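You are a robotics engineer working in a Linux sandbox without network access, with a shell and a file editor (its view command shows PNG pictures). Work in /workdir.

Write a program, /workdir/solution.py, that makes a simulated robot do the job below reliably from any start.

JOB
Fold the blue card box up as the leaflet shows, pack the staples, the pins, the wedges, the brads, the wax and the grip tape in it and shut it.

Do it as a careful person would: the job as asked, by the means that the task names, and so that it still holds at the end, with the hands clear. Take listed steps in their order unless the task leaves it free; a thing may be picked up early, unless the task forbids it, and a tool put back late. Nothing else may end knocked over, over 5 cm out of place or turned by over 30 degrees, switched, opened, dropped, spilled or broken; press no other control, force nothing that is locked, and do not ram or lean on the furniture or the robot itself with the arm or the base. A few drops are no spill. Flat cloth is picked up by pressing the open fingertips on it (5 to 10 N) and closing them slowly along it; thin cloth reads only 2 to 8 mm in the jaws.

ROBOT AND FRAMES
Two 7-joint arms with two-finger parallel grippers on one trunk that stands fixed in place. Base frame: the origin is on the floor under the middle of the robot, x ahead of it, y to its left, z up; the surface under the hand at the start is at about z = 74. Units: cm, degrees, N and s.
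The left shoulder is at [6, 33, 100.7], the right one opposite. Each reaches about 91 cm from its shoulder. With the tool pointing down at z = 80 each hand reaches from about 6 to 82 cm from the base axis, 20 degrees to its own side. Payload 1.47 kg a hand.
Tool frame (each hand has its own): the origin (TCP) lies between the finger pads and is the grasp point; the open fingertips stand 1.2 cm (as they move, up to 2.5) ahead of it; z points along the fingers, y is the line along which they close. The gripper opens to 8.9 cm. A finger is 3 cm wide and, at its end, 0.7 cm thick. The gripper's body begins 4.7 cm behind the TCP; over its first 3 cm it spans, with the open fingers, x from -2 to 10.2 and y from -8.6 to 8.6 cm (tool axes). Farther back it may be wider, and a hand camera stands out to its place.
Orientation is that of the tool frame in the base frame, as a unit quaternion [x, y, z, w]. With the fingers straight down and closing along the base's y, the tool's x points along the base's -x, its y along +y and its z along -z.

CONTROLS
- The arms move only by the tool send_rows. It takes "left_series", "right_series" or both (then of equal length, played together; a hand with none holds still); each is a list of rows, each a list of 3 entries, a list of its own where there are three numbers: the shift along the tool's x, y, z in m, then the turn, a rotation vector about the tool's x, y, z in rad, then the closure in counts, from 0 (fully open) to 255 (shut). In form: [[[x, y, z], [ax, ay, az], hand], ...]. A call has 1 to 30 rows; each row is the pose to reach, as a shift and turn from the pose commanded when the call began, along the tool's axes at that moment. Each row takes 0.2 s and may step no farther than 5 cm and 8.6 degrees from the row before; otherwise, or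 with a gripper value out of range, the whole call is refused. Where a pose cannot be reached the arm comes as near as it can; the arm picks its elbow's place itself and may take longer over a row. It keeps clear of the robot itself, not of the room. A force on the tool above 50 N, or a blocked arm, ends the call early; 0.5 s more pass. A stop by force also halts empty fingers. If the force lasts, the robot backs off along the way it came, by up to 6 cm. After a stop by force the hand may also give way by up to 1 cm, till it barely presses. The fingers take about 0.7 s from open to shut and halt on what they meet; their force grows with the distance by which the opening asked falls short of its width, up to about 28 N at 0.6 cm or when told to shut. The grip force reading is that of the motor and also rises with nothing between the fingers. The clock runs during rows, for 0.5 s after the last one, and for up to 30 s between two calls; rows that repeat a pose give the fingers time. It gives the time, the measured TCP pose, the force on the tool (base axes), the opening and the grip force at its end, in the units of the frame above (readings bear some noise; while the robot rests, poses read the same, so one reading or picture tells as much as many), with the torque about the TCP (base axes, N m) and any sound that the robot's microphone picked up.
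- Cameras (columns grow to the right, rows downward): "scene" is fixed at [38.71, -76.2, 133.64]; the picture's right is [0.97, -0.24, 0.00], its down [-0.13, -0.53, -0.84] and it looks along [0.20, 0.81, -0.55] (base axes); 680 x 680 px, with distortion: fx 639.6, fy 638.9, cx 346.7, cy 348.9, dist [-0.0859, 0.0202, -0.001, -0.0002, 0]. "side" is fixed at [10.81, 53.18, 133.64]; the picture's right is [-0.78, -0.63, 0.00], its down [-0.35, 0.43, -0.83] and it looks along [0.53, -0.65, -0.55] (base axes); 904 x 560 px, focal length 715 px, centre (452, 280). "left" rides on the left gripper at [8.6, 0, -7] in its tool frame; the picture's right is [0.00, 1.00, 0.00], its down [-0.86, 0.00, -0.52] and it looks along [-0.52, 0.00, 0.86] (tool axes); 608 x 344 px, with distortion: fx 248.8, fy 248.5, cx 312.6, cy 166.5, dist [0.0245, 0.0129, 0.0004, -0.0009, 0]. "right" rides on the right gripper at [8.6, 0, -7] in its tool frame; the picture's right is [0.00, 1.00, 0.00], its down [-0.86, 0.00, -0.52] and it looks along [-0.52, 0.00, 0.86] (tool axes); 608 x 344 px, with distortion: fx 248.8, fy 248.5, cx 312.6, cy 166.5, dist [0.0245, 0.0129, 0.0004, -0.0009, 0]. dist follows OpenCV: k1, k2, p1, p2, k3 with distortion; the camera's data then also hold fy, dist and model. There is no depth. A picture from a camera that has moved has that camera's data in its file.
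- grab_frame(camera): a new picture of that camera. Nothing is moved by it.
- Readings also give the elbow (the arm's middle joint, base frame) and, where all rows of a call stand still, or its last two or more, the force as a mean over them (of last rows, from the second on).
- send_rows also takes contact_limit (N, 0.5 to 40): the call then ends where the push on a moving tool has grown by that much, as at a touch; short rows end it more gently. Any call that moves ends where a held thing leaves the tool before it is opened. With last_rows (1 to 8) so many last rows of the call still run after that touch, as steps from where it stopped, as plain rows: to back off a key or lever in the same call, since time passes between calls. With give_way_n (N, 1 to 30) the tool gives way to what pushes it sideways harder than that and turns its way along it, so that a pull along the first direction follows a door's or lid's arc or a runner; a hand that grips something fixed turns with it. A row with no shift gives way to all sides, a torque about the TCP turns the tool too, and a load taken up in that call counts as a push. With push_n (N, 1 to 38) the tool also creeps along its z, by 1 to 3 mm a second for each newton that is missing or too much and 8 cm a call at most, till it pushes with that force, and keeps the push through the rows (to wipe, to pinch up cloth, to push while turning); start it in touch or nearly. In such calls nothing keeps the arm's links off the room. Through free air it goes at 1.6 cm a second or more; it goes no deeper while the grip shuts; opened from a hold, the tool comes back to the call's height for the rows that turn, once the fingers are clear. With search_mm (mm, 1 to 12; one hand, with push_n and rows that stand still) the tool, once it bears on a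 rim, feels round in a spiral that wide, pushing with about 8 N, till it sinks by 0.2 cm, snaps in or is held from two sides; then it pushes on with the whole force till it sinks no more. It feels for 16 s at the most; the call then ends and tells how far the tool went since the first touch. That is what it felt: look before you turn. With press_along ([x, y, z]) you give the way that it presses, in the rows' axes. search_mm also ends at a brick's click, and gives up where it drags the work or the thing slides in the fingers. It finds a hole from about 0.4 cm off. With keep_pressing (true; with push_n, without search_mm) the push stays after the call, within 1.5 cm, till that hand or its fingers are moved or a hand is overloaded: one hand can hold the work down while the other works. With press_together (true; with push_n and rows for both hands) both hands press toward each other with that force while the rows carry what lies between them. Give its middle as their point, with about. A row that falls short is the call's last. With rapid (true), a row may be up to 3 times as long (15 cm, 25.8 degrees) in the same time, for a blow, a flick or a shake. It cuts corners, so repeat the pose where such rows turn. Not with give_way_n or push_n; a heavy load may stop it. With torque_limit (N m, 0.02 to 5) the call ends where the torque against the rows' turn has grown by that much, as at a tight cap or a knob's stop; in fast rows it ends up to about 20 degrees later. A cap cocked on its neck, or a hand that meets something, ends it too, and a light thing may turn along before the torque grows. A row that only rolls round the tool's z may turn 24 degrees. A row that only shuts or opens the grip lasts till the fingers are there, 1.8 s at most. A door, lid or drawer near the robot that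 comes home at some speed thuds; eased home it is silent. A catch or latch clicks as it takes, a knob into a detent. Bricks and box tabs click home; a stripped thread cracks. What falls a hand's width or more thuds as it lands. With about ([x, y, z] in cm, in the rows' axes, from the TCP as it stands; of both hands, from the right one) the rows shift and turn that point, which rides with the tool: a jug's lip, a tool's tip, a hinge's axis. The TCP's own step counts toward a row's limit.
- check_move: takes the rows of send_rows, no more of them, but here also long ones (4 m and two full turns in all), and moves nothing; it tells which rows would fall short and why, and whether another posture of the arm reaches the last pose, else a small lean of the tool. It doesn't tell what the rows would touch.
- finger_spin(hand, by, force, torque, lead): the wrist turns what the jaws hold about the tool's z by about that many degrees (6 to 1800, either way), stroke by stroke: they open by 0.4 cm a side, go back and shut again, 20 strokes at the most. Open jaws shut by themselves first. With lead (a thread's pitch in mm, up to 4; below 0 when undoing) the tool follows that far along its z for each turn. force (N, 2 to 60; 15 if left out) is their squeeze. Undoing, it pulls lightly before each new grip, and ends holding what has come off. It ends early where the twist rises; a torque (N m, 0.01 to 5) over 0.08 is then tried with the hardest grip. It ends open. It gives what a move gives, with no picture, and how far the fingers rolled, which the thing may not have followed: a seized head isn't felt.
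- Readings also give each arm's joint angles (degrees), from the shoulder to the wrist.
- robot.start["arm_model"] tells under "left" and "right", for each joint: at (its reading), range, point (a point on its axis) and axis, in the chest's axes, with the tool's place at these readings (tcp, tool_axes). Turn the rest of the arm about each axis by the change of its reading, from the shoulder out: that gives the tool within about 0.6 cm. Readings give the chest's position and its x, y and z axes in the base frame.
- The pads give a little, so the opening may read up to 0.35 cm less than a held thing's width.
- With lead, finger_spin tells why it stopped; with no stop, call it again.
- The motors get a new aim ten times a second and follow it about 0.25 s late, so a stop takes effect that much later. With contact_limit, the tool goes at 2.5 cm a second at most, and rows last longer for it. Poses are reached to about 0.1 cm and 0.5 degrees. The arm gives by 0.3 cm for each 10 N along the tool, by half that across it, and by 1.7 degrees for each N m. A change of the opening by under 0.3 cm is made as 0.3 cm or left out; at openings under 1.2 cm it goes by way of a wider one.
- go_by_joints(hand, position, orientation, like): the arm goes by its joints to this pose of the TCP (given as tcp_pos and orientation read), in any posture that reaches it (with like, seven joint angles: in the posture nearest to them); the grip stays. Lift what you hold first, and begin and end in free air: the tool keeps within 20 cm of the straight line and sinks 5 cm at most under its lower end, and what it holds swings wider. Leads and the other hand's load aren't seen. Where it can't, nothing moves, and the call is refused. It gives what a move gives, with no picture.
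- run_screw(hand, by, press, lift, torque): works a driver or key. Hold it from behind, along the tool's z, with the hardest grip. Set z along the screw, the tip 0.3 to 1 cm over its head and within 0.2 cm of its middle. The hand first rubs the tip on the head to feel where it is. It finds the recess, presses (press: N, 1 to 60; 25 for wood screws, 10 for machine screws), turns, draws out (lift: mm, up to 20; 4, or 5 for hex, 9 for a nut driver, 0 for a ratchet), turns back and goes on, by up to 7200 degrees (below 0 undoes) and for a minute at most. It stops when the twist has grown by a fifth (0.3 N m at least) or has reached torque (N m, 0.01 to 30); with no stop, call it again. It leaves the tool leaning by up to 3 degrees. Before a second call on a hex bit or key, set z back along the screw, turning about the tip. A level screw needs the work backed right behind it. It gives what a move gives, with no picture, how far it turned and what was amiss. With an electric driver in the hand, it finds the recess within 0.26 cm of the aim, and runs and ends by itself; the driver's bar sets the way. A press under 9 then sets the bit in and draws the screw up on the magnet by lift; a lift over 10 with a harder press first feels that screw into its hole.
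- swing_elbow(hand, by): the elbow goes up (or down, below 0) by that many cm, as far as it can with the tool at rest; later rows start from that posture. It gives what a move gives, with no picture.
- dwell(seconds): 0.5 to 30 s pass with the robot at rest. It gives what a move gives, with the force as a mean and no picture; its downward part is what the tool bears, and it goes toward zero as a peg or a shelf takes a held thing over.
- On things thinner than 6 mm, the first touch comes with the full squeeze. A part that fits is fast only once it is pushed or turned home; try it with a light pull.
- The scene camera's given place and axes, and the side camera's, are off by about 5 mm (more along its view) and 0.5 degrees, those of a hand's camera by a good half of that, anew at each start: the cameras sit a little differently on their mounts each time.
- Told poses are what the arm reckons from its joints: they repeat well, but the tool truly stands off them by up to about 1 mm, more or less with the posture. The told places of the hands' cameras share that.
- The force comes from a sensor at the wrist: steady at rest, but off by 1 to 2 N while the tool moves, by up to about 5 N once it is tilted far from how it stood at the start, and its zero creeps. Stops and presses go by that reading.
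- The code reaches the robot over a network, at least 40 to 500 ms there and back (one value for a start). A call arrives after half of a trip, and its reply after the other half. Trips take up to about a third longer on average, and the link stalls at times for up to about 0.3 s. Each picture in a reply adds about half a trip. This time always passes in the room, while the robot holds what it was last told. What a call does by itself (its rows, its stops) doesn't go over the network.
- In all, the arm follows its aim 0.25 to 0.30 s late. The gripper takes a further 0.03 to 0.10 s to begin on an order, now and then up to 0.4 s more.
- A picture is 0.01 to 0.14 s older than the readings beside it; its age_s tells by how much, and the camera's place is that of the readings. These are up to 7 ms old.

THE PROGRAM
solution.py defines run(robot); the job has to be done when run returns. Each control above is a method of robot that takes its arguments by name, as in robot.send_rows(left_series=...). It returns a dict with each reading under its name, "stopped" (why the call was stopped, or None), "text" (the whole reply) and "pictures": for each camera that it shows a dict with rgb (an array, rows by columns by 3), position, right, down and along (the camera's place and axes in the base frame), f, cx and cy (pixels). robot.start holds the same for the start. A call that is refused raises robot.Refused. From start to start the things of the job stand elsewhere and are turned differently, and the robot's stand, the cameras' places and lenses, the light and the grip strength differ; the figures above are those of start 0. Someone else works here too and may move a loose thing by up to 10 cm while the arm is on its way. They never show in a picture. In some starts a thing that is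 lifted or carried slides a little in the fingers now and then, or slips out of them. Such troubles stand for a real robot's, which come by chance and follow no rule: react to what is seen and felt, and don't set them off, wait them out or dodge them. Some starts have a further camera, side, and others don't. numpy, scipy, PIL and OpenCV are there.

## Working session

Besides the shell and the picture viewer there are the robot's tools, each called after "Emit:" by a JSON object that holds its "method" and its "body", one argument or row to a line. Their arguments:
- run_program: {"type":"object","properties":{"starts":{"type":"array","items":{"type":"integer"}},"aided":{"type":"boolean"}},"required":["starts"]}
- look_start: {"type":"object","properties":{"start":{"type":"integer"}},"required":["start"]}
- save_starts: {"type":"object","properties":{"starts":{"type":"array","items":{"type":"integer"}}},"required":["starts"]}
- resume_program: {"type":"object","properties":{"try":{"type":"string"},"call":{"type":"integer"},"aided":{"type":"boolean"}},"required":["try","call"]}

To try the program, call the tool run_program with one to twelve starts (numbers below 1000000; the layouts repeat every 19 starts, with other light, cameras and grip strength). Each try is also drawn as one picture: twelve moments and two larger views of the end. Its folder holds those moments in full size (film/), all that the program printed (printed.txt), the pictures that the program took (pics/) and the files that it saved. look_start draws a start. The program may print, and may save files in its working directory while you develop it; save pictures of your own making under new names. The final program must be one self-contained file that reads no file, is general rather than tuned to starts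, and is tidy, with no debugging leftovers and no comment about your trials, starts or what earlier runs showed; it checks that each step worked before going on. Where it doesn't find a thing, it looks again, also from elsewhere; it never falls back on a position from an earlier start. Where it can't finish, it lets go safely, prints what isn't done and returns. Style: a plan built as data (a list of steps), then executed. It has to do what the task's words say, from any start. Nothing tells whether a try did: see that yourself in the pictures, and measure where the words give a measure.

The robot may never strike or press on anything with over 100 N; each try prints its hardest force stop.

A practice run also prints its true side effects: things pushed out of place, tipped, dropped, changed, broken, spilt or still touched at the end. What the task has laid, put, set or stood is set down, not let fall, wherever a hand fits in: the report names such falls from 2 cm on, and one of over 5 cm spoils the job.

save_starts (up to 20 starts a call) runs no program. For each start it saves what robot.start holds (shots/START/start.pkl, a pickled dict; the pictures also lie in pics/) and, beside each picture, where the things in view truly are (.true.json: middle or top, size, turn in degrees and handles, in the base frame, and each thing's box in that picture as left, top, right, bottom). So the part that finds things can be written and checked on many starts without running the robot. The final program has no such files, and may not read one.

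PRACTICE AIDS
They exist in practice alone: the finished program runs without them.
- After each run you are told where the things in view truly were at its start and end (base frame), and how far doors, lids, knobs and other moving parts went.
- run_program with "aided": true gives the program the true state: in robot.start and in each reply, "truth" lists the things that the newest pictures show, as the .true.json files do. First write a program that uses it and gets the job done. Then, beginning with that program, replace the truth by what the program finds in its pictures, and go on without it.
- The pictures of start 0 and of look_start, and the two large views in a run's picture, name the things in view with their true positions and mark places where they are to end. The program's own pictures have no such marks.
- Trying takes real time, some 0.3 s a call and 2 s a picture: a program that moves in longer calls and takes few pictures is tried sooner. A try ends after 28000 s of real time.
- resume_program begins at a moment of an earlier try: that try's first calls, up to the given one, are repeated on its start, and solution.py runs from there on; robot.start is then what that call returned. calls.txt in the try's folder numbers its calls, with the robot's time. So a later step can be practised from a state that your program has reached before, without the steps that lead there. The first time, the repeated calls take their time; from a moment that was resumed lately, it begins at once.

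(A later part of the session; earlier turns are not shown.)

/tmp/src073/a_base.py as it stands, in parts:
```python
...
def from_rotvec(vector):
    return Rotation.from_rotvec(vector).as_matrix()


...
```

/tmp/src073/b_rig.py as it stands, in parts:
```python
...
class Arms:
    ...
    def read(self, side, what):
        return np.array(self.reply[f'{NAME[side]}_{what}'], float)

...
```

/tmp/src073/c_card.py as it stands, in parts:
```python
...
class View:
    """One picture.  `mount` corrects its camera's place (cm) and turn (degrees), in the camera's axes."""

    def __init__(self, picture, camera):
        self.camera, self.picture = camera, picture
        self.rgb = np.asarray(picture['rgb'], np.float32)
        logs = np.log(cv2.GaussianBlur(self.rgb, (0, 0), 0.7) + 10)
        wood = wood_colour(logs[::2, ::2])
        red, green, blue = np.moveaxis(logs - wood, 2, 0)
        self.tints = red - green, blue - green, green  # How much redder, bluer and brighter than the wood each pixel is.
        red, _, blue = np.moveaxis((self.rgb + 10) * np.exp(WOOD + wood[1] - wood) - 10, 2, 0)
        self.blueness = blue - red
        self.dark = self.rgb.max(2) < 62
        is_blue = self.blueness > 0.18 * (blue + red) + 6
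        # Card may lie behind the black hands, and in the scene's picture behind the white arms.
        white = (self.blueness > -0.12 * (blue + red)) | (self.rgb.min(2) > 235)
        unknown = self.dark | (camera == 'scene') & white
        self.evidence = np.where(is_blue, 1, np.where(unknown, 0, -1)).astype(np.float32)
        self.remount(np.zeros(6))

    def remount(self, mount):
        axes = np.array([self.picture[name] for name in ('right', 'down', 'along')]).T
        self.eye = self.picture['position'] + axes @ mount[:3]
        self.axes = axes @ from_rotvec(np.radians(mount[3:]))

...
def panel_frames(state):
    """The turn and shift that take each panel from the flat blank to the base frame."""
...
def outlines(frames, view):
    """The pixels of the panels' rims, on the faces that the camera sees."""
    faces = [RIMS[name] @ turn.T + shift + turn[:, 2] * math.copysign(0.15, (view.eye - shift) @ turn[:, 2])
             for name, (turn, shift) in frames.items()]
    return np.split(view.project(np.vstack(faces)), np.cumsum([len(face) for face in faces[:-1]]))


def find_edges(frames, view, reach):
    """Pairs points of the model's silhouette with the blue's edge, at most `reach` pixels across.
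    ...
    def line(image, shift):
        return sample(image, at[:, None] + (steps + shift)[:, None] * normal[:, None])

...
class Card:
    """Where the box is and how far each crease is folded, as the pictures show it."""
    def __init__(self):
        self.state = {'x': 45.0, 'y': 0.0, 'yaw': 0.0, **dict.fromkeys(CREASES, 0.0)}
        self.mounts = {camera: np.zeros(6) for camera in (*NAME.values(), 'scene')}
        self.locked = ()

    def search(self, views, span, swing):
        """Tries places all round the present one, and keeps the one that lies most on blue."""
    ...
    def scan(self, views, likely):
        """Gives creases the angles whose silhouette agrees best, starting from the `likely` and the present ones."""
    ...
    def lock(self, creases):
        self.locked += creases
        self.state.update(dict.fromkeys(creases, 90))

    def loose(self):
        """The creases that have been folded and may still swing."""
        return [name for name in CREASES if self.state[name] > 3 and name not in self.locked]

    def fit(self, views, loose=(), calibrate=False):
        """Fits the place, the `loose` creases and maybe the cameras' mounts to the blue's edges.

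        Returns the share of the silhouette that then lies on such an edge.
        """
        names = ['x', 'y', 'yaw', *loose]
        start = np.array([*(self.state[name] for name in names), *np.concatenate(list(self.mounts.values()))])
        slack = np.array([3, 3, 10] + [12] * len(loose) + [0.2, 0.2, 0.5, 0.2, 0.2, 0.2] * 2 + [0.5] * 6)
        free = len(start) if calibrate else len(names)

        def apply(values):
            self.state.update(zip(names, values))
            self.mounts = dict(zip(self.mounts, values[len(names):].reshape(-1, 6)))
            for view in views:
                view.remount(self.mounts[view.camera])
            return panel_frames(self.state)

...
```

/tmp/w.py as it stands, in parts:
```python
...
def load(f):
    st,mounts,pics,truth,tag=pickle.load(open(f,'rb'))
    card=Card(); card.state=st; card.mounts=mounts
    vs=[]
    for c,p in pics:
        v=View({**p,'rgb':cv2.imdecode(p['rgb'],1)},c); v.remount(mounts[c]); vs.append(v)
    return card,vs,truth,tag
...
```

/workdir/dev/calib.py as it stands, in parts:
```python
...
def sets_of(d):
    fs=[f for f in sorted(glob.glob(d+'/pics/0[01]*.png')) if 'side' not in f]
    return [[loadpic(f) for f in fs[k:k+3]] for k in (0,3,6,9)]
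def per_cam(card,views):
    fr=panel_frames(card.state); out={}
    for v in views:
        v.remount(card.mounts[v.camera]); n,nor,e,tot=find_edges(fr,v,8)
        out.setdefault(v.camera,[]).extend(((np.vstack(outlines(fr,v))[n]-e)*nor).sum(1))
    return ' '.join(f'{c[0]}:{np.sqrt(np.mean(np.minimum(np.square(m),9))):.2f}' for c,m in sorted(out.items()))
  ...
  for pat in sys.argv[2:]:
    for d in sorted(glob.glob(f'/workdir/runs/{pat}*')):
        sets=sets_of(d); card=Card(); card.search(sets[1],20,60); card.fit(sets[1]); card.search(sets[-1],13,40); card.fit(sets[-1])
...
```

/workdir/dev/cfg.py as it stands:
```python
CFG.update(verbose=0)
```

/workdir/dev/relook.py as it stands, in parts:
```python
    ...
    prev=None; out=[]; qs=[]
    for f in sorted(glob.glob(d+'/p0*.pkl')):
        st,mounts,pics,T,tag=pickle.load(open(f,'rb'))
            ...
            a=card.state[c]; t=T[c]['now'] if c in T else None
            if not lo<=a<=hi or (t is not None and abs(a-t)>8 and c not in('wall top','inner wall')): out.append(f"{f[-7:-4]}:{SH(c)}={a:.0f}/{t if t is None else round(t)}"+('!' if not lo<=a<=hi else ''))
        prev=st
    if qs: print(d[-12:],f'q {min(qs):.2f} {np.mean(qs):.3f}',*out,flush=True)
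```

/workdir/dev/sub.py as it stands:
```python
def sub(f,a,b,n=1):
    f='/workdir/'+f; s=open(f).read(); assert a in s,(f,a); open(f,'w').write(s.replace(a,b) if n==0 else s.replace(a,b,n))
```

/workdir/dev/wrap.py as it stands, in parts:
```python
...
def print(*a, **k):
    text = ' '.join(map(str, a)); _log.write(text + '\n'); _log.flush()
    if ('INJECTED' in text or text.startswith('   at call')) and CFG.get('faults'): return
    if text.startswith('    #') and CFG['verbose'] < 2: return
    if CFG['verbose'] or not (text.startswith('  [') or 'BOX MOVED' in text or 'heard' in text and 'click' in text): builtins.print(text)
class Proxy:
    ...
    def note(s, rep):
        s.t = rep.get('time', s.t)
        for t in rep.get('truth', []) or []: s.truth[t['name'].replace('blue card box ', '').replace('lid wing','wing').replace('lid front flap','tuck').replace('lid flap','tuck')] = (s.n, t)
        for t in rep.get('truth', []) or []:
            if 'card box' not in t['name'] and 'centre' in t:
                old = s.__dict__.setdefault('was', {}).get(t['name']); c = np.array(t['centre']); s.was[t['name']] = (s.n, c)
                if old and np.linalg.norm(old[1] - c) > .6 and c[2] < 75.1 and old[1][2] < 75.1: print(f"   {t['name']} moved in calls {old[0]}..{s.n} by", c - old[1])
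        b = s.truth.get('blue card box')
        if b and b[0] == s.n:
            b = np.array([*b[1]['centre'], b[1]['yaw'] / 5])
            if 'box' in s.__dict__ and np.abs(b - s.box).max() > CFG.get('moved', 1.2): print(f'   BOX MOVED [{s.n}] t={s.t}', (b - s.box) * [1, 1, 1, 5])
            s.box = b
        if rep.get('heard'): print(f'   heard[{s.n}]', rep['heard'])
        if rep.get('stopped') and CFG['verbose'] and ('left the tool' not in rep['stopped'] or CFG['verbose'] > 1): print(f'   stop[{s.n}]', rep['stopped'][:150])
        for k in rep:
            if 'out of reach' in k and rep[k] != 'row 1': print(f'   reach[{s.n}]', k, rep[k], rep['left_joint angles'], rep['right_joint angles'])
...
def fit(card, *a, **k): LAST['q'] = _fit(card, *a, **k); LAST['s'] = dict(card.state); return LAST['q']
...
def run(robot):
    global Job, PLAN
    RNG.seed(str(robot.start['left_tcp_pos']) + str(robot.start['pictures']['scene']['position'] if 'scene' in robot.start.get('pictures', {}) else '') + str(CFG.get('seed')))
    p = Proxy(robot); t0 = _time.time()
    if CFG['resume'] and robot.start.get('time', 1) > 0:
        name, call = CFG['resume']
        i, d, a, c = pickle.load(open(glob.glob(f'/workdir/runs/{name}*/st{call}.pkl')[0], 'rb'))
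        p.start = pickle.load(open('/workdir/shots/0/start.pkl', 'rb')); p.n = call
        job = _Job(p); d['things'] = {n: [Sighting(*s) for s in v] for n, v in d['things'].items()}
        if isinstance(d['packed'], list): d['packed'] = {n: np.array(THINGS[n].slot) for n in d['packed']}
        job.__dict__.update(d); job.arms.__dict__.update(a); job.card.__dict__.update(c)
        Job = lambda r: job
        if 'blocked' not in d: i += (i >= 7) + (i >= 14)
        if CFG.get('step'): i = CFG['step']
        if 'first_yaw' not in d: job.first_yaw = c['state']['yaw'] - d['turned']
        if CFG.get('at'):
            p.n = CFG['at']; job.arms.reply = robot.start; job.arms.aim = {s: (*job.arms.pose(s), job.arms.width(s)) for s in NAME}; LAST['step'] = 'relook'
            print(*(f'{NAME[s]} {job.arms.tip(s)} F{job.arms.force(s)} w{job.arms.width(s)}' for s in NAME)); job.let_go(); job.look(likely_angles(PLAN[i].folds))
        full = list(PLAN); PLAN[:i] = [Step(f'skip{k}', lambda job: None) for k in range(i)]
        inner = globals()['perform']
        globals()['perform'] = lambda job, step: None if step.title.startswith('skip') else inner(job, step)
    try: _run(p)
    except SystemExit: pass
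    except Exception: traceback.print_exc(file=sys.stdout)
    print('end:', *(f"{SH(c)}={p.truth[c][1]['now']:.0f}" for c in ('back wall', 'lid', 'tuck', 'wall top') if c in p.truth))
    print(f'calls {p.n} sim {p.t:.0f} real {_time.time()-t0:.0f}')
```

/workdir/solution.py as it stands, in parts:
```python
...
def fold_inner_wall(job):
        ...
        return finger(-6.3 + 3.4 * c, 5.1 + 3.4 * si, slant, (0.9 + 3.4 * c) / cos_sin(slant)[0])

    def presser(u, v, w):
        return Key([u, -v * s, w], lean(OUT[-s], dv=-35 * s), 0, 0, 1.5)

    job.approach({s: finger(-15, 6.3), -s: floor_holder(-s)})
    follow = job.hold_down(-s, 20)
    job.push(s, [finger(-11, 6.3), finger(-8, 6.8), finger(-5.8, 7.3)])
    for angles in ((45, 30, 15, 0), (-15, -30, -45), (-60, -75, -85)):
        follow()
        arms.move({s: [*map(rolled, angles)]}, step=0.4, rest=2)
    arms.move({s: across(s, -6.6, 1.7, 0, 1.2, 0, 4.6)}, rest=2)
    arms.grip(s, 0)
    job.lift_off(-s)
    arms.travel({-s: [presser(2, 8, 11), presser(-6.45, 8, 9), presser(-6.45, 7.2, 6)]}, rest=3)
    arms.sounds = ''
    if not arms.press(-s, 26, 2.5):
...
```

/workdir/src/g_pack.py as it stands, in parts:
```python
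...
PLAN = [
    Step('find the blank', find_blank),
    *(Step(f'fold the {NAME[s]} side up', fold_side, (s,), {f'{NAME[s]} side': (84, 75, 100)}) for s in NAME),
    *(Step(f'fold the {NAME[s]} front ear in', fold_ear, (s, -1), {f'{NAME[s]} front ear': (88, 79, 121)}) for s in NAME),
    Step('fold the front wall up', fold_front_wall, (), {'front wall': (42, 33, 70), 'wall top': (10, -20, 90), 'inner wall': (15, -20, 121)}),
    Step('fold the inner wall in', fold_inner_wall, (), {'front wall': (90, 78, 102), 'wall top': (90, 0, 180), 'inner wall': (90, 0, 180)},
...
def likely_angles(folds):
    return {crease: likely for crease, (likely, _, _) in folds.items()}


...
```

```bash
cd /workdir; cat > /tmp/cv.py <<'E'
import sys; sys.argv=['x','src']
exec(open('/workdir/dev/calib.py').read().split("if __name__")[0])
d='/workdir/runs/077_start74'
sets=sets_of(d); card=Card(); card.search(sets[1],20,60); card.fit(sets[1]); card.search(sets[-1],13,40); card.fit(sets[-1])
still=sum(sets,[])
for k in range(2): card.fit(still,calibrate=True)
fr=panel_frames(card.state); ims=[]
for v in still:
    if v.camera!='left': continue
    v.remount(card.mounts[v.camera]); n,nor,e,tot=find_edges(fr,v,8); P=np.vstack(outlines(fr,v))[n]; m=((P-e)*nor).sum(1)
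    im=np.ascontiguousarray(v.rgb[:,:,::-1].astype(np.uint8))
    for p,no,mm in zip(P,nor,m): cv2.line(im,tuple(np.round(p).astype(int).tolist()),tuple(np.round(p-no*mm*6).astype(int).tolist()),(0,0,255),1)
    ims.append(im); print(len(m),np.sqrt(np.mean(m**2)),v.picture['age_s'])
cv2.imwrite('/tmp/m.png',np.vstack([np.hstack(ims[:2]),np.hstack(ims[2:])]))
E
python3 /tmp/cv.py; (python3 dev/calib.py src 077 > /tmp/k0.txt & python3 dev/calib.py src 073_start[578]  072> /tmp/k1.txt; wait); cat /tmp/k0.txt /tmp/k1.txt
```

```text
168 2.969274703004887 0.032
198 0.6454972243679039 0.023
142 0.9178396251332744 0.043
226 1.924889377352435 0.05
073_start57 0.94 l:1.17 r:0.57 s:0.41 | 0.95 l:1.11 r:0.57 s:0.46 max [0.13 0.39 1.65 0.54 0.38 0.36]
073_start58 0.95 l:0.62 r:1.14 s:0.36 | 0.94 l:0.59 r:1.13 s:0.38 max [0.56 0.34 2.03 0.29 0.33 0.33]
073_start73 0.97 l:0.79 r:0.71 s:0.43 | 0.97 l:0.85 r:0.68 s:0.39 max [0.31 0.34 1.37 0.06 0.45 0.35]
073_start74 0.91 l:1.55 r:0.51 s:0.37 | 0.92 l:1.50 r:0.48 s:0.39 max [0.36 0.49 0.46 0.43 0.33 0.23]
073_start75 0.96 l:0.95 r:0.56 s:0.37 | 0.96 l:0.96 r:0.53 s:0.38 max [0.1  0.32 1.26 0.33 0.29 0.59]
073_start76 0.95 l:1.26 r:0.63 s:0.33 | 0.94 l:1.25 r:0.60 s:0.30 max [0.65 0.44 2.28 0.26 0.37 0.08]
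073_start77 0.96 l:0.50 r:0.95 s:0.33 | 0.97 l:0.52 r:0.89 s:0.33 max [0.36 0.46 2.13 0.33 0.42 0.39]
073_start78 0.97 l:0.64 r:0.92 s:0.44 | 0.97 l:0.65 r:0.87 s:0.44 max [0.27 0.56 2.02 0.28 0.45 0.38]
073_start79 0.92 l:0.68 r:1.48 s:0.36 | 0.92 l:0.68 r:1.47 s:0.38 max [0.36 0.41 0.96 0.13 0.39 0.25]
073_start80 0.99 l:0.70 r:0.55 s:0.31 | 0.98 l:0.74 r:0.53 s:0.32 max [0.32 0.48 1.51 0.29 0.06 0.32]
073_start81 0.98 l:0.61 r:0.69 s:0.43 | 0.98 l:0.61 r:0.68 s:0.44 max [0.36 0.25 1.27 0.25 0.04 0.16]
073_start82 0.95 l:0.61 r:1.14 s:0.41 | 0.97 l:0.68 r:0.97 s:0.41 max [0.25 0.48 0.73 0.33 0.33 0.67]
077_start74 0.91 l:1.57 r:0.54 s:0.38 | 0.92 l:1.50 r:0.52 s:0.38 max [0.35 0.48 0.47 0.43 0.31 0.23]
077_start75 0.96 l:0.91 r:0.57 s:0.37 | 0.96 l:0.93 r:0.56 s:0.38 max [0.11 0.33 1.26 0.33 0.3  0.59]
077_start83 0.98 l:0.51 r:0.74 s:0.44 | 0.98 l:0.51 r:0.74 s:0.44 max [0.04 0.51 0.46 0.34 0.2  0.31]
077_start84 0.98 l:0.52 r:0.72 s:0.43 | 0.98 l:0.51 r:0.74 s:0.43 max [0.21 0.12 0.47 0.25 0.34 0.14]
077_start85 0.92 l:0.49 r:1.46 s:0.40 | 0.92 l:0.49 r:1.44 s:0.42 max [0.24 0.26 0.55 0.32 0.07 0.24]
077_start86 0.98 l:0.72 r:0.64 s:0.40 | 0.98 l:0.69 r:0.68 s:0.40 max [0.19 0.32 0.79 0.31 0.23 0.48]
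077_start87 0.99 l:0.61 r:0.56 s:0.39 | 0.98 l:0.59 r:0.59 s:0.40 max [0.37 0.37 1.4  0.3  0.39 0.16]
077_start88 0.98 l:0.74 r:0.79 s:0.38 | 0.97 l:0.63 r:0.92 s:0.36 max [0.29 0.44 1.39 0.76 0.31 0.29]
077_start89 0.89 l:0.60 r:1.48 s:0.52 | 0.90 l:0.61 r:1.39 s:0.50 max [0.25 0.54 1.14 0.16 0.49 0.23]
077_start90 0.97 l:0.50 r:0.82 s:0.34 | 0.97 l:0.49 r:0.82 s:0.30 max [0.51 0.35 0.58 0.46 0.31 0.05]
077_start91 0.94 l:0.54 r:1.35 s:0.44 | 0.94 l:0.55 r:1.34 s:0.43 max [0.32 0.25 0.8  0.26 0.1  0.16]
077_start92 0.97 l:0.81 r:0.60 s:0.52 | 0.97 l:0.84 r:0.57 s:0.51 max [0.27 0.31 1.42 0.44 0.38 0.36]
```

View /tmp/m.png

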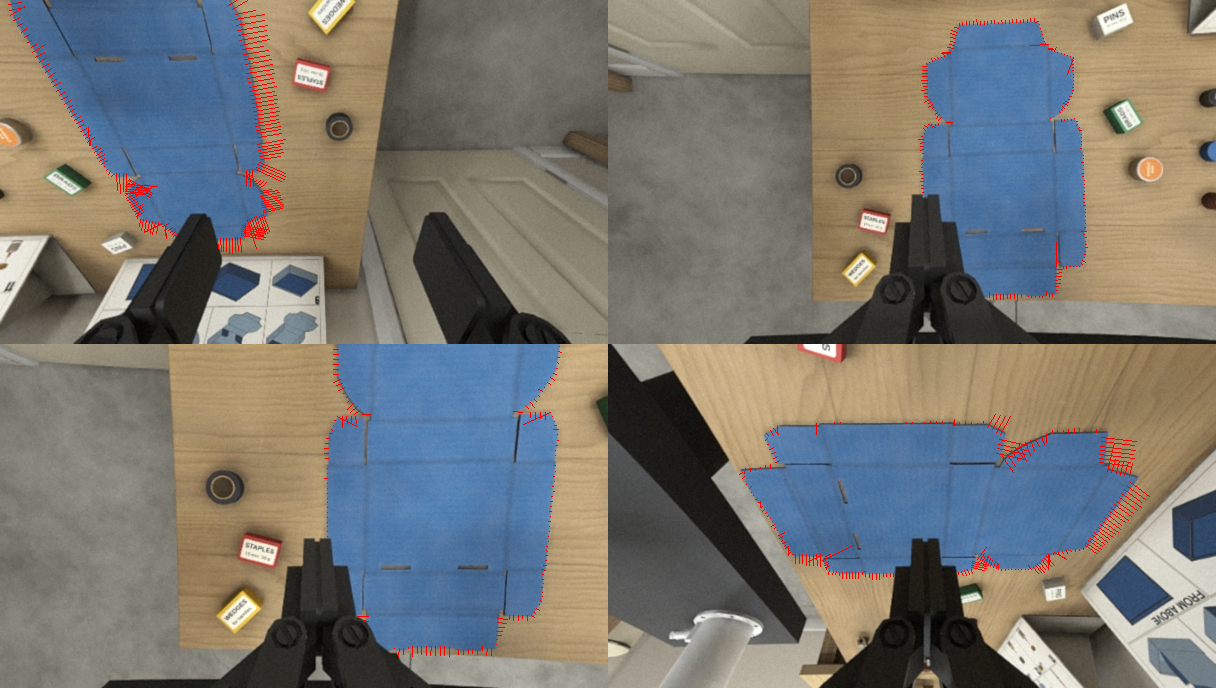

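```bash
cd /workdir; python3 - <<'E'
import json,glob
for d in sorted(glob.glob('runs/077*'))[:6]:
    print(d[-7:],[(c[0],*(json.load(open(f'{d}/pics/000_{c}.json'))[k] for k in ('f','cx','cy')),json.load(open(f'{d}/pics/000_{c}.json'))['dist'][0]) for c in ('left','right','scene')])
E
cat > /tmp/cv2.py <<'E'
import sys; sys.argv=['x','src']+sys.argv[1:]
exec(open('/workdir/dev/calib.py').read().split("if __name__")[0])
from scipy.optimize import least_squares
for pat in sys.argv[2:]:
  for d in sorted(glob.glob(f'/workdir/runs/{pat}')):
    sets=sets_of(d); card=Card(); card.search(sets[1],20,60); card.fit(sets[1]); card.search(sets[-1],13,40); card.fit(sets[-1])
    still=sum(sets,[])
    for k in range(2): card.fit(still,calibrate=True)
    fr=panel_frames(card.state); print(d[-7:],np.array([card.state[k] for k in ('x','y','yaw')]))
    for v in still: v.remount(card.mounts[v.camera]); v.pair=find_edges(fr,v,8); v.p0=dict(v.picture)
    for model in ('mount','f','f c','f c k','base'):
        def res(x,split=False):
            st={**card.state,'x':x[0],'y':x[1],'yaw':x[2]}; fr=panel_frames(st); M=dict(zip(('left','right','scene'),x[3:].reshape(3,-1))); out=[]
            for v in still:
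                m=M[v.camera]; p=v.picture=dict(v.p0)
                if 'f' in model: p['f']*=1+m[6]/100; p['fy']*=1+m[6]/100
                if 'c' in model: p['cx']+=m[7]*2; p['cy']+=m[8]*2
                if 'k' in model: p['dist']=p['dist']+np.array([m[9]/100,0,0,0,0])
                if model=='base': p['position']=p['position']+m[6:9]
                v.remount(m[:6]); n,nor,e,_=v.pair; out.append(((np.vstack(outlines(fr,v))[n]-e)*nor).sum(1))
            return out if split else np.concatenate(out+[x[3:]/0.5])
        x=np.array([card.state['x'],card.state['y'],card.state['yaw']]+[0.]*30)
        r=least_squares(res,x,loss='soft_l1',max_nfev=15); o=res(r.x,True)
        print(f'  {model:6}',' '.join(f'{c[0]}:{np.sqrt(np.mean(np.minimum(np.concatenate([a for a,v in zip(o,still) if v.camera==c])**2,9))):.2f}' for c in ('left','right','scene')),r.x[:3],'L',r.x[3:13],'R',r.x[13:23],flush=True)
E
(python3 /tmp/cv2.py 077_start74 073_start76 > /tmp/k0.txt & python3 /tmp/cv2.py 077_start89 073_start58 > /tmp/k1.txt; wait); cat /tmp/k0.txt /tmp/k1.txt
```

```text
start74 [('l', 248.8, 312.6, 166.5, 0.0245), ('r', 248.8, 312.6, 166.5, 0.0245), ('s', 617.5, 346.7, 348.9, -0.0859)]
start75 [('l', 248.8, 312.6, 166.5, 0.0245), ('r', 248.8, 312.6, 166.5, 0.0245), ('s', 744.4, 346.7, 348.9, -0.0859)]
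start83 [('l', 248.8, 312.6, 166.5, 0.0245), ('r', 248.8, 312.6, 166.5, 0.0245), ('s', 750.8, 346.7, 348.9, -0.0859)]
start84 [('l', 248.8, 312.6, 166.5, 0.0245), ('r', 248.8, 312.6, 166.5, 0.0245), ('s', 525.6, 346.7, 348.9, -0.0859)]
start85 [('l', 248.8, 312.6, 166.5, 0.0245), ('r', 248.8, 312.6, 166.5, 0.0245), ('s', 754.0, 346.7, 348.9, -0.0859)]
start86 [('l', 248.8, 312.6, 166.5, 0.0245), ('r', 248.8, 312.6, 166.5, 0.0245), ('s', 542.9, 346.7, 348.9, -0.0859)]Traceback (most recent call last):
  File "/tmp/cv2.py", line 2, in <module>
    exec(open('/workdir/dev/calib.py').read().split("if __name__")[0])
    ~~~~^^^^^^^^^^^^^^^^^^^^^^^^^^^^^^^^^^^^^^^^^^^^^^^^^^^^^^^^^^^^^^
  File "<string>", line 2, in <module>
  File "/tmp/cv2.py", line 6, in <module>
    sets=sets_of(d); card=Card(); card.search(sets[1],20,60); card.fit(sets[1]); card.search(sets[-1],13,40); card.fit(sets[-1])
  File "<string>", line 7, in sets_of
  File "<string>", line 6, in loadpic
AttributeError: module 'cv2' has no attribute 'imread' (consider renaming '/tmp/cv2.py' if it has the same name as a library you intended to import)
Traceback (most recent call last):
  File "/tmp/cv2.py", line 2, in <module>
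    exec(open('/workdir/dev/calib.py').read().split("if __name__")[0])
    ~~~~^^^^^^^^^^^^^^^^^^^^^^^^^^^^^^^^^^^^^^^^^^^^^^^^^^^^^^^^^^^^^^
  File "<string>", line 2, in <module>
  File "/tmp/cv2.py", line 6, in <module>
    sets=sets_of(d); card=Card(); card.search(sets[1],20,60); card.fit(sets[1]); card.search(sets[-1],13,40); card.fit(sets[-1])
  File "<string>", line 7, in sets_of
  File "<string>", line 6, in loadpic
AttributeError: module 'cv2' has no attribute 'imread' (consider renaming '/tmp/cv2.py' if it has the same name as a library you intended to import)
```

```bash
cd /workdir; mv /tmp/cv2.py /tmp/lens.py; rm -rf /tmp/__pycache__; export OMP_NUM_THREADS=1 OPENBLAS_NUM_THREADS=1; (python3 /tmp/lens.py 077_start74 073_start76 > /tmp/k0.txt & python3 /tmp/lens.py 077_start89 073_start58 > /tmp/k1.txt; wait); cat /tmp/k0.txt /tmp/k1.txt
```

```text
start74 [43.58 -0.05  2.09]
  mount  l:1.04 r:0.88 s:0.38 [43.66  0.13  1.89] L [ 0.16  0.32  0.47  0.06 -0.33  0.25 -0.    0.   -0.   -0.  ] R [-0.12  0.46  0.02  0.06  0.27  0.04 -0.   -0.   -0.    0.  ]
  f      l:1.04 r:0.85 s:0.38 [43.66  0.13  1.82] L [ 0.19  0.34  0.72  0.11 -0.37  0.31 -0.78 -0.    0.    0.  ] R [-0.11  0.44  0.02  0.04  0.25  0.09  0.02 -0.   -0.   -0.  ]
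  f c    l:1.03 r:0.84 s:0.38 [43.67  0.13  1.79] L [ 0.3   0.34  0.78  0.14 -0.35  0.31 -0.97  0.46 -0.04 -0.  ] R [-0.18  0.46  0.05  0.01  0.24  0.11 -0.06 -0.29  0.13  0.  ]
  f c k  l:1.00 r:0.86 s:0.38 [43.66  0.14  1.8 ] L [ 0.2   0.21  1.03  0.01 -0.3   0.37 -1.15  0.28 -0.13 -0.88] R [-0.2   0.34  0.38 -0.1   0.32  0.07 -0.45 -0.17  0.01 -1.1 ]
  base   l:0.61 r:0.51 s:0.38 [43.61  0.06  1.93] L [-0.16  0.12  0.38 -0.23 -0.09  0.37  0.03 -0.31 -0.23 -0.  ] R [ 0.02  0.24 -0.01 -0.24  0.2  -0.11  0.04  0.12 -0.13 -0.  ]
start76 [51.89 -9.97  8.38]
  mount  l:0.89 r:0.74 s:0.30 [51.94 -9.86  8.18] L [ 0.53  0.32  0.32  0.35 -0.33  0.1  -0.   -0.    0.    0.  ] R [-0.1   0.51 -0.24  0.3   0.34  0.25 -0.    0.   -0.   -0.  ]
  f      l:0.90 r:0.74 s:0.30 [51.94 -9.86  8.16] L [ 0.55  0.33  0.43  0.37 -0.35  0.11 -0.35 -0.    0.    0.  ] R [-0.09  0.51 -0.2   0.3   0.32  0.27 -0.12 -0.    0.   -0.  ]
  f c    l:0.89 r:0.69 s:0.30 [51.95 -9.87  8.26] L [ 0.41  0.39  0.32  0.22 -0.33  0.07 -0.03 -0.48  0.61  0.  ] R [-0.37  0.52 -0.14  0.33  0.32  0.24 -0.24 -1.   -0.01 -0.  ]
  f c k  l:0.87 r:0.70 s:0.30 [51.95 -9.86  8.27] L [ 0.42  0.39  0.31  0.22 -0.32  0.07 -0.07 -0.42  0.62  0.13] R [-0.34  0.47  0.01  0.29  0.29  0.22 -0.44 -0.96 -0.06 -0.39]
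  base   l:0.53 r:0.55 s:0.30 [ 51.75 -10.07   8.2 ] L [ 0.25  0.21  0.11  0.07 -0.14  0.18 -0.05 -0.43 -0.37  0.  ] R [ 0.07  0.28 -0.18  0.06  0.19  0.17 -0.17 -0.08  0.02 -0.  ]
start89 [53.54 -9.51  2.39]
  mount  l:0.83 r:0.97 s:0.50 [53.55 -9.61  2.4 ] L [ 0.32 -0.06 -0.16  0.19 -0.03  0.04 -0.    0.   -0.    0.  ] R [-0.03  0.34  0.4   0.28  0.61  0.23 -0.   -0.   -0.    0.  ]
  f      l:0.84 r:0.93 s:0.50 [53.56 -9.62  2.35] L [ 0.37 -0.01  0.2   0.28 -0.09  0.06 -1.11 -0.    0.    0.  ] R [-0.01  0.32  0.4   0.26  0.58  0.25 -0.    0.   -0.   -0.  ]
  f c    l:0.84 r:0.89 s:0.50 [53.57 -9.63  2.35] L [ 0.52  0.05  0.27  0.28 -0.08  0.04 -1.35  0.59  0.24  0.  ] R [-0.19  0.36  0.44  0.14  0.57  0.26 -0.1  -0.69  0.5  -0.  ]
  f c k  l:0.83 r:0.90 s:0.50 [53.57 -9.62  2.35] L [ 0.51  0.03  0.26  0.26 -0.07  0.05 -1.31  0.57  0.23 -0.01] R [-0.13  0.31  0.59  0.13  0.52  0.25 -0.27 -0.61  0.36 -0.41]
  base   l:0.52 r:0.66 s:0.50 [53.42 -9.4   2.34] L [ 0.14 -0.3  -0.14 -0.12  0.09  0.15 -0.09  0.02 -0.11 -0.  ] R [ 0.23  0.22  0.28  0.07  0.4   0.21 -0.1   0.41 -0.22 -0.  ]
start58 [48.74  5.01  1.  ]
  mount  l:0.76 r:0.83 s:0.38 [48.78  4.93  1.09] L [ 0.17  0.35  0.24  0.41 -0.05 -0.49 -0.    0.    0.    0.  ] R [-0.38  0.34  0.58  0.31  0.23  0.2   0.   -0.    0.   -0.  ]
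  f      l:0.74 r:0.83 s:0.38 [48.78  4.93  1.13] L [ 0.15  0.34  0.23  0.39 -0.03 -0.51  0.02  0.   -0.   -0.  ] R [-0.39  0.35  0.8   0.34  0.24  0.17 -0.67  0.   -0.   -0.  ]
  f c    l:0.71 r:0.82 s:0.38 [48.79  4.94  1.12] L [ 0.31  0.32  0.33  0.4   0.   -0.54 -0.23  0.65 -0.02  0.  ] R [-0.55  0.38  0.88  0.34  0.19  0.2  -0.9  -0.7   0.13 -0.  ]
  f c k  l:0.73 r:0.79 s:0.38 [48.79  4.93  1.14] L [ 0.29  0.29  0.48  0.36 -0.02 -0.53 -0.42  0.53 -0.02 -0.5 ] R [-0.55  0.39  0.84  0.37  0.19  0.2  -0.89 -0.71  0.09  0.21]
  base   l:0.50 r:0.57 s:0.38 [48.64  4.71  1.06] L [-0.    0.22  0.17  0.19  0.08 -0.37 -0.05 -0.37 -0.15 -0.  ] R [-0.16  0.16  0.54  0.06  0.06  0.14 -0.12 -0.04 -0.14  0.  ]
```

```bash
cd /workdir; cp -r src /tmp/src077; python3 - <<'E'
exec(open('/workdir/dev/sub.py').read())
sub('src/c_card.py', '''    """One picture.  `mount` corrects its camera's place (cm) and turn (degrees), in the camera's axes."""''',
'''    """One picture.  `mount` corrects its camera's place and turn in the camera's axes, then its place in the base's."""''')
sub('src/c_card.py', "self.remount(np.zeros(6))", "self.remount(np.zeros(9))")
sub('src/c_card.py', """axes @ mount[:3]
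        self.axes = axes @ from_rotvec(np.radians(mount[3:]))""", """axes @ mount[:3] + mount[6:]
        self.axes = axes @ from_rotvec(np.radians(mount[3:6]))""")
sub('src/c_card.py', "camera: np.zeros(6) for", "camera: np.zeros(9) for")
sub('src/c_card.py', "[0.2, 0.2, 0.5, 0.2, 0.2, 0.2] * 2 + [0.5] * 6)", "([0.2, 0.2, 0.5] + [0.2] * 6) * 2 + [0.5] * 9)")
sub('src/c_card.py', "reshape(-1, 6)", "reshape(-1, 9)")
E
cat > dev/recal.py <<'E'
# recalibrate, then replay looks; usage: recal.py SRC RUNS
import os; os.environ['OMP_NUM_THREADS']=os.environ['OPENBLAS_NUM_THREADS']='1'
exec(open('/workdir/dev/calib.py').read().split("if __name__")[0]); cv2.setNumThreads(1)
import collections,time
SH=lambda n: ''.join(w[0] for w in n.split()) if ' ' in n else n
E=collections.defaultdict(list)
for pat in sys.argv[2:]:
  for d in sorted(glob.glob(f'/workdir/runs/{pat}*')):
    if not os.path.exists(d+'/st18.pkl'): continue
    sets=sets_of(d); card=Card(); card.search(sets[1],20,60); card.fit(sets[1]); card.search(sets[-1],13,40); card.fit(sets[-1])
    still=sum(sets,[]); t0=time.time()
    for k in range(2): card.fit(still,calibrate=True)
    mounts=card.mounts; head=per_cam(card,still)+f' {time.time()-t0:.1f}s'
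    prev=None; out=[]; qs=[]
    for f in sorted(glob.glob(d+'/p0*.pkl')):
        st,_,pics,T,tag=pickle.load(open(f,'rb'))
        if not tag.startswith('look'): continue
        i=[k for k,s in enumerate(PLAN) if s.title.replace('fold the ','')==tag[5:]]
        if not i or prev is None: prev=st; continue
        i=i[0]; step=PLAN[i]
        if step.action is pack and step.details!=('wax',) or step.action is seat_tabs: prev=st; continue
        card=Card(); card.mounts=mounts; card.state={**prev,**{k:st[k] for k in ('x','y','yaw')}}
        for s in PLAN[:i]: card.lock(s.locks)
        views=[]
        for c,p in pics:
            v=View({**p,'rgb':cv2.imdecode(p['rgb'],1)},c); v.remount(mounts[c]); views.append(v)
        likely=likely_angles(step.folds); before=dict(card.state)
        card.state={**before,**likely}
        card.fit(views,[n for n in card.loose() if n not in likely])
        card.state.update({c:before[c] for c in likely}); card.scan(views,likely)
        q=card.fit(views,card.loose()); prev=st
        if q<.5: continue
        qs.append(q); E['q'].append(q)
        if 'blue card box' in T:
            b=T['blue card box']; E['x'].append(card.state['x']-b['centre'][0]); E['y'].append(card.state['y']-b['centre'][1]); E['yaw'].append((card.state['yaw']-b['yaw']-90+180)%360-180)
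        for c,(_,lo,hi) in step.folds.items():
            a=card.state[c]; t=T[c]['now'] if c in T else 53 if c=='tuck' and step.action is fold_tuck else None
            if t is not None: E[step.action.__name__[-9:]+':'+c.replace('left ','').replace('right ','')].append(a-t)
            if not lo<=a<=hi: out.append(f"{f[-7:-4]}:{SH(c)}={a:.0f}/{t if t is None else round(t)}")
    if qs: print(d[-11:],head,f'q {min(qs):.2f} {np.mean(qs):.3f}',*out,flush=True)
for k,v in E.items(): print(f'{k:24} n={len(v)} mean {np.mean(v):.2f} sd {np.std(v):.2f} min {min(v):.1f} max {max(v):.1f}')
E
(python3 dev/recal.py /tmp/src077 077 072 > /tmp/k0.txt & python3 dev/recal.py src 077 072 > /tmp/k1.txt; wait); cat /tmp/k0.txt /tmp/k1.txt
```

```text
077_start74 l:1.50 r:0.52 s:0.38 1.4s q 0.77 0.841 003:rs=75/83 016:tuck=45/53 016:lw=49/91 017:tuck=44/53 018:bw=86/82 018:tuck=22/1 019:tuck=43/53 020:tuck=43/53 021:tuck=43/53 022:tuck=42/53
077_start75 l:0.93 r:0.56 s:0.38 1.4s q 0.74 0.922
077_start83 l:0.51 r:0.74 s:0.44 1.3s q 0.86 0.931
077_start84 l:0.51 r:0.74 s:0.43 1.3s q 0.89 0.952
077_start85 l:0.49 r:1.44 s:0.42 1.4s q 0.73 0.829 007:fw=50/None
077_start86 l:0.69 r:0.68 s:0.40 1.4s q 0.75 0.924
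077_start87 l:0.59 r:0.59 s:0.40 1.4s q 0.72 0.922
077_start88 l:0.63 r:0.92 s:0.36 1.5s q 0.90 0.946
077_start89 l:0.61 r:1.39 s:0.50 1.4s q 0.74 0.851
077_start90 l:0.49 r:0.82 s:0.30 1.4s q 0.82 0.947
077_start91 l:0.55 r:1.34 s:0.43 1.4s q 0.75 0.871 014:rw=51/90
077_start92 l:0.84 r:0.57 s:0.51 1.5s q 0.85 0.929
072_start57 l:1.17 r:0.57 s:0.46 1.4s q 0.80 0.919
072_start58 l:0.60 r:1.11 s:0.40 1.5s q 0.86 0.895 005:rfe=0/-6 006:rfe=43/-6 007:rfe=44/-8 008:rfe=44/-9 009:rfe=42/-8
072_start59 l:0.58 r:0.92 s:0.44 1.4s q 0.79 0.931
072_start60 l:0.96 r:0.63 s:0.47 1.5s q 0.80 0.896
072_start61 l:0.59 r:0.71 s:0.38 1.4s q 0.81 0.936
072_start63 l:0.55 r:0.59 s:0.43 1.5s q 0.85 0.954
072_start64 l:0.54 r:0.55 s:0.37 1.4s q 0.77 0.936
072_start65 l:0.54 r:0.54 s:0.42 1.4s q 0.83 0.915
072_start66 l:1.10 r:0.55 s:0.38 1.4s q 0.88 0.949
072_start67 l:0.65 r:0.71 s:0.40 1.4s q 0.82 0.936
072_start69 l:0.61 r:0.64 s:0.35 1.4s q 0.89 0.944
072_start70 l:0.60 r:0.91 s:0.40 1.4s q 0.85 0.912
q                        n=362 mean 0.92 sd 0.06 min 0.7 max 1.0
x                        n=362 mean 0.05 sd 0.10 min -0.3 max 0.4
y                        n=362 mean 0.05 sd 0.15 min -0.4 max 0.4
yaw                      n=362 mean -0.09 sd 0.45 min -1.1 max 1.3
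fold_side:side           n=51 mean -2.42 sd 1.68 min -7.8 max 0.4
fold_ear:front ear       n=52 mean 5.58 sd 13.19 min -0.6 max 53.1
ront_wall:inner wall     n=10 mean -10.00 sd 2.80 min -14.4 max -6.9
nner_wall:wall top       n=24 mean 15.65 sd 6.19 min 2.7 max 29.5
nner_wall:inner wall     n=24 mean -7.55 sd 4.03 min -23.1 max -1.9
fold_ear:back ear        n=46 mean 1.08 sd 1.48 min -2.7 max 6.1
back_wall:back wall      n=23 mean -0.19 sd 1.66 min -3.0 max 2.7
back_wall:lid            n=23 mean 0.54 sd 1.92 min -2.4 max 3.8
fold_wing:wing           n=46 mean 18.88 sd 10.76 min -6.0 max 31.0
fold_tuck:tuck           n=30 mean 0.41 sd 6.31 min -11.2 max 21.5
fold_tuck:wing           n=60 mean 1.47 sd 8.26 min -41.5 max 9.6
fold_tuck:back wall      n=1 mean 4.07 sd 0.00 min 4.1 max 4.1
fold_tuck:lid            n=3 mean -2.67 sd 3.21 min -7.2 max -0.4
shut_lid:lid             n=22 mean -0.06 sd 0.60 min -1.8 max 1.3
shut_lid:back wall       n=3 mean -0.98 sd 0.69 min -1.9 max -0.2
nner_wall:front wall     n=1 mean 0.14 sd 0.00 min 0.1 max 0.1
077_start74 l:0.50 r:0.50 s:0.38 1.7s q 0.85 0.933 018:bw=83/82 018:tuck=0/1 018:rw=56/89
077_start75 l:0.54 r:0.50 s:0.38 1.8s q 0.67 0.923
077_start83 l:0.48 r:0.51 s:0.44 1.7s q 0.89 0.935
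077_start84 l:0.50 r:0.51 s:0.43 1.7s q 0.89 0.956
077_start85 l:0.49 r:0.48 s:0.41 1.7s q 0.80 0.934 007:fw=54/None
077_start86 l:0.58 r:0.55 s:0.40 1.8s q 0.78 0.935
077_start87 l:0.61 r:0.45 s:0.40 1.8s q 0.72 0.925
077_start88 l:0.53 r:0.55 s:0.36 1.8s q 0.90 0.953
077_start89 l:0.53 r:0.58 s:0.51 1.8s q 0.74 0.871
077_start90 l:0.45 r:0.62 s:0.28 1.8s q 0.83 0.950
077_start91 l:0.50 r:0.42 s:0.41 1.8s q 0.79 0.938
077_start92 l:0.56 r:0.50 s:0.51 1.8s q 0.90 0.939
072_start57 l:0.48 r:0.50 s:0.47 1.7s q 0.80 0.934
072_start58 l:0.52 r:0.51 s:0.40 1.7s q 0.92 0.934 005:rfe=0/-6 006:rfe=43/-6 007:rfe=44/-8 008:rfe=45/-9 009:rfe=44/-8
072_start59 l:0.55 r:0.57 s:0.44 1.8s q 0.83 0.937
072_start60 l:0.68 r:0.51 s:0.46 1.8s q 0.87 0.944
072_start61 l:0.52 r:0.53 s:0.38 1.9s q 0.90 0.947
072_start63 l:0.52 r:0.48 s:0.42 1.8s q 0.84 0.951
072_start64 l:0.51 r:0.53 s:0.37 1.8s q 0.81 0.943
072_start65 l:0.54 r:0.54 s:0.42 1.7s q 0.82 0.923
072_start66 l:0.51 r:0.53 s:0.36 1.8s q 0.85 0.947
072_start67 l:0.52 r:0.49 s:0.39 1.8s q 0.77 0.940
072_start69 l:0.52 r:0.48 s:0.36 1.7s q 0.88 0.937
072_start70 l:0.53 r:0.58 s:0.40 1.8s q 0.79 0.933
q                        n=362 mean 0.94 sd 0.05 min 0.7 max 1.0
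x                        n=362 mean -0.02 sd 0.09 min -0.3 max 0.2
y                        n=362 mean 0.03 sd 0.13 min -0.4 max 0.4
yaw                      n=362 mean -0.10 sd 0.40 min -1.1 max 1.2
fold_side:side           n=51 mean -1.42 sd 0.92 min -4.3 max 0.4
fold_ear:front ear       n=52 mean 5.43 sd 13.42 min 0.2 max 53.9
ront_wall:inner wall     n=10 mean -11.64 sd 4.22 min -18.9 max -5.7
nner_wall:wall top       n=24 mean 14.71 sd 6.84 min -7.4 max 27.9
nner_wall:inner wall     n=24 mean -6.71 sd 4.04 min -14.2 max 6.8
fold_ear:back ear        n=46 mean 1.20 sd 1.30 min -2.4 max 6.1
back_wall:back wall      n=23 mean -0.03 sd 1.20 min -2.4 max 2.8
back_wall:lid            n=23 mean 0.40 sd 1.40 min -2.3 max 3.8
fold_wing:wing           n=46 mean 20.21 sd 9.99 min -1.9 max 31.6
fold_tuck:tuck           n=30 mean 2.83 sd 1.00 min -0.9 max 4.5
fold_tuck:wing           n=60 mean 2.10 sd 4.75 min -33.3 max 6.5
fold_tuck:back wall      n=1 mean 1.17 sd 0.00 min 1.2 max 1.2
fold_tuck:lid            n=3 mean -0.54 sd 0.20 min -0.8 max -0.4
shut_lid:lid             n=22 mean -0.36 sd 0.38 min -1.5 max 0.2
shut_lid:back wall       n=3 mean -0.36 sd 0.22 min -0.6 max -0.1
nner_wall:front wall     n=1 mean -0.02 sd 0.00 min -0.0 max -0.0
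```

```bash
cd /workdir; awk '/\[90 t=/,/\[99 t=/' runs/077_start74/log.txt | cut -c1-175; grep -h "fold_inner_wall:9[0-9][0-9]" runs/077*/log.txt runs/072*/log.txt | python3 -c "
import sys,re,numpy as np,collections
L=[l for l in sys.stdin]; out=[]
for i in range(len(L)-3):
    k=[re.search(r':(\d+)',l).group(1) for l in L[i:i+4]]
    if k[0]==k[1] and (i==0 or re.search(r':(\d+)',L[i-1]).group(1)!=k[0]):
        row=[]
        for l in L[i:i+3]:
            for m in re.finditer(r'[lr] \[([^\]]*)\] d\[([^\]]*)\] F\[([^\]]*)\] w(\S+)',l):
                if float(m.group(4))>2: row.append(np.array(m.group(3).split(),float).astype(int).tolist())
        if len(row)>=2: print(*row)
"
```

```text
  [90 t=188 v4] right side up: q=0.89 err(-0.0,-0.1,-0) at(44,0,2) ls=82/82 rs=75/83
    #93 approach:710 l [-0.   -0.99  1.54] d[0. 0. 0.] F[-0.  0.  0.] w0.00 g22 r [  0.19 -11.76   2.45] d[0. 0. 0.] F[-2. -1.  8.] w5.00 g1
   at call 93, step from 50, v4: fold_side:871>approach:711
Trouble in "fold the right side up": something is in the way
    #94 draw_out:788 l [-0.01 -0.99  1.54] d[-0.01  0.    0.  ] F[-0.  0.  0.] w0.00 g22 r [  0.1  -15.21  19.03] d[-0.07  0.09  0.03] F[-0.  0.  0.] w5.00 g0
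    #95 draw_out:788 l [-0.05  3.03 19.04] d[-0.03 -0.01  0.04] F[-0.  1.  0.] w0.00 g22 r [  0.1  -15.2   19.02] d[-0.07  0.1   0.02] F[-0.  0.  0.] w5.00 g0
    #96 look:665 l [ 3.05 14.03 17.04] d[0.05 0.03 0.04] F[0. 0. 0.] w0.00 g22 r [  2.99 -13.93  16.96] d[-0.01  0.07 -0.04] F[-0.  0.  0.] w0.00 g22
  [99 t=212 v5] right side up: q=0.87 err(-0.1,-0.2,-0) at(44,0,2) ls=83/82 rs=76/83
[-1, 0, 5] [-3, 11, 38]
[-1, 0, 4] [0, 2, 13] [8, 0, 6]
[-2, 0, 3] [-5, 10, 34]
[-1, -2, 3] [3, -2, 3]
[-1, 1, 6] [-1, 16, 43]
[-1, 1, 4] [0, 13, 38]
[-1, 0, 3] [5, 15, 40]
[-1, 0, 5] [-3, 8, 31]
[-2, 0, 4] [-3, 6, 23] [9, -4, 3]
[-1, 1, 4] [2, 2, 14] [7, 1, 11]
[-2, 0, 3] [0, 14, 39]
[-3, 0, 6] [0, 1, 8]
[-5, 2, 4] [-6, 12, 31]
[-1, -1, 5] [1, 0, 6]
[-2, 1, 4] [-8, 3, 26]
[-1, 0, 3] [3, 2, 12] [10, 2, 9]
[-2, 2, 3] [2, 2, 3]
[-1, 1, 3] [-3, 3, 11] [6, -1, 6]
[-2, 0, 4] [3, -1, 4]
[-2, 0, 4] [-1, 12, 38]
[-2, 1, 4] [-4, 14, 41]
[-1, 0, 4] [2, 1, 8] [9, -1, 7]
[-1, 0, 4] [3, 1, 12] [10, -2, 10]
```

```bash
cd /workdir; python3 - <<'E'
exec(open('/workdir/dev/sub.py').read())
sub('dev/wrap.py', """        job.__dict__.update(d);""", """        c['mounts'] = {k: np.pad(m, (0, 9 - len(m))) for k, m in c['mounts'].items()}
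        job.__dict__.update(d);""")
E
dev/b "verbose=2, resume=('077_start85',167), stop=7, tries=1, trace=['fold_inner_wall'], cams=['scene','side','right'], show=['front wall','wall top','inner wall','left side','right side','left front ear','right front ear']"; sed -i 's/for angles in ((45, 30, 15, 0), (-15, -30, -45), (-60, -75, -85)):/for angles in ((45, 30), (15,), (0,), (-10,), (-20,), (-30,), (-45,), (-60,), (-75,), (-85,)):/' solution.py; ls runs/077_start85/pics | head -8
```

```text
000_left.json
000_left.png
000_right.json
000_right.png
000_scene.json
000_scene.png
000_side.json
000_side.png
```

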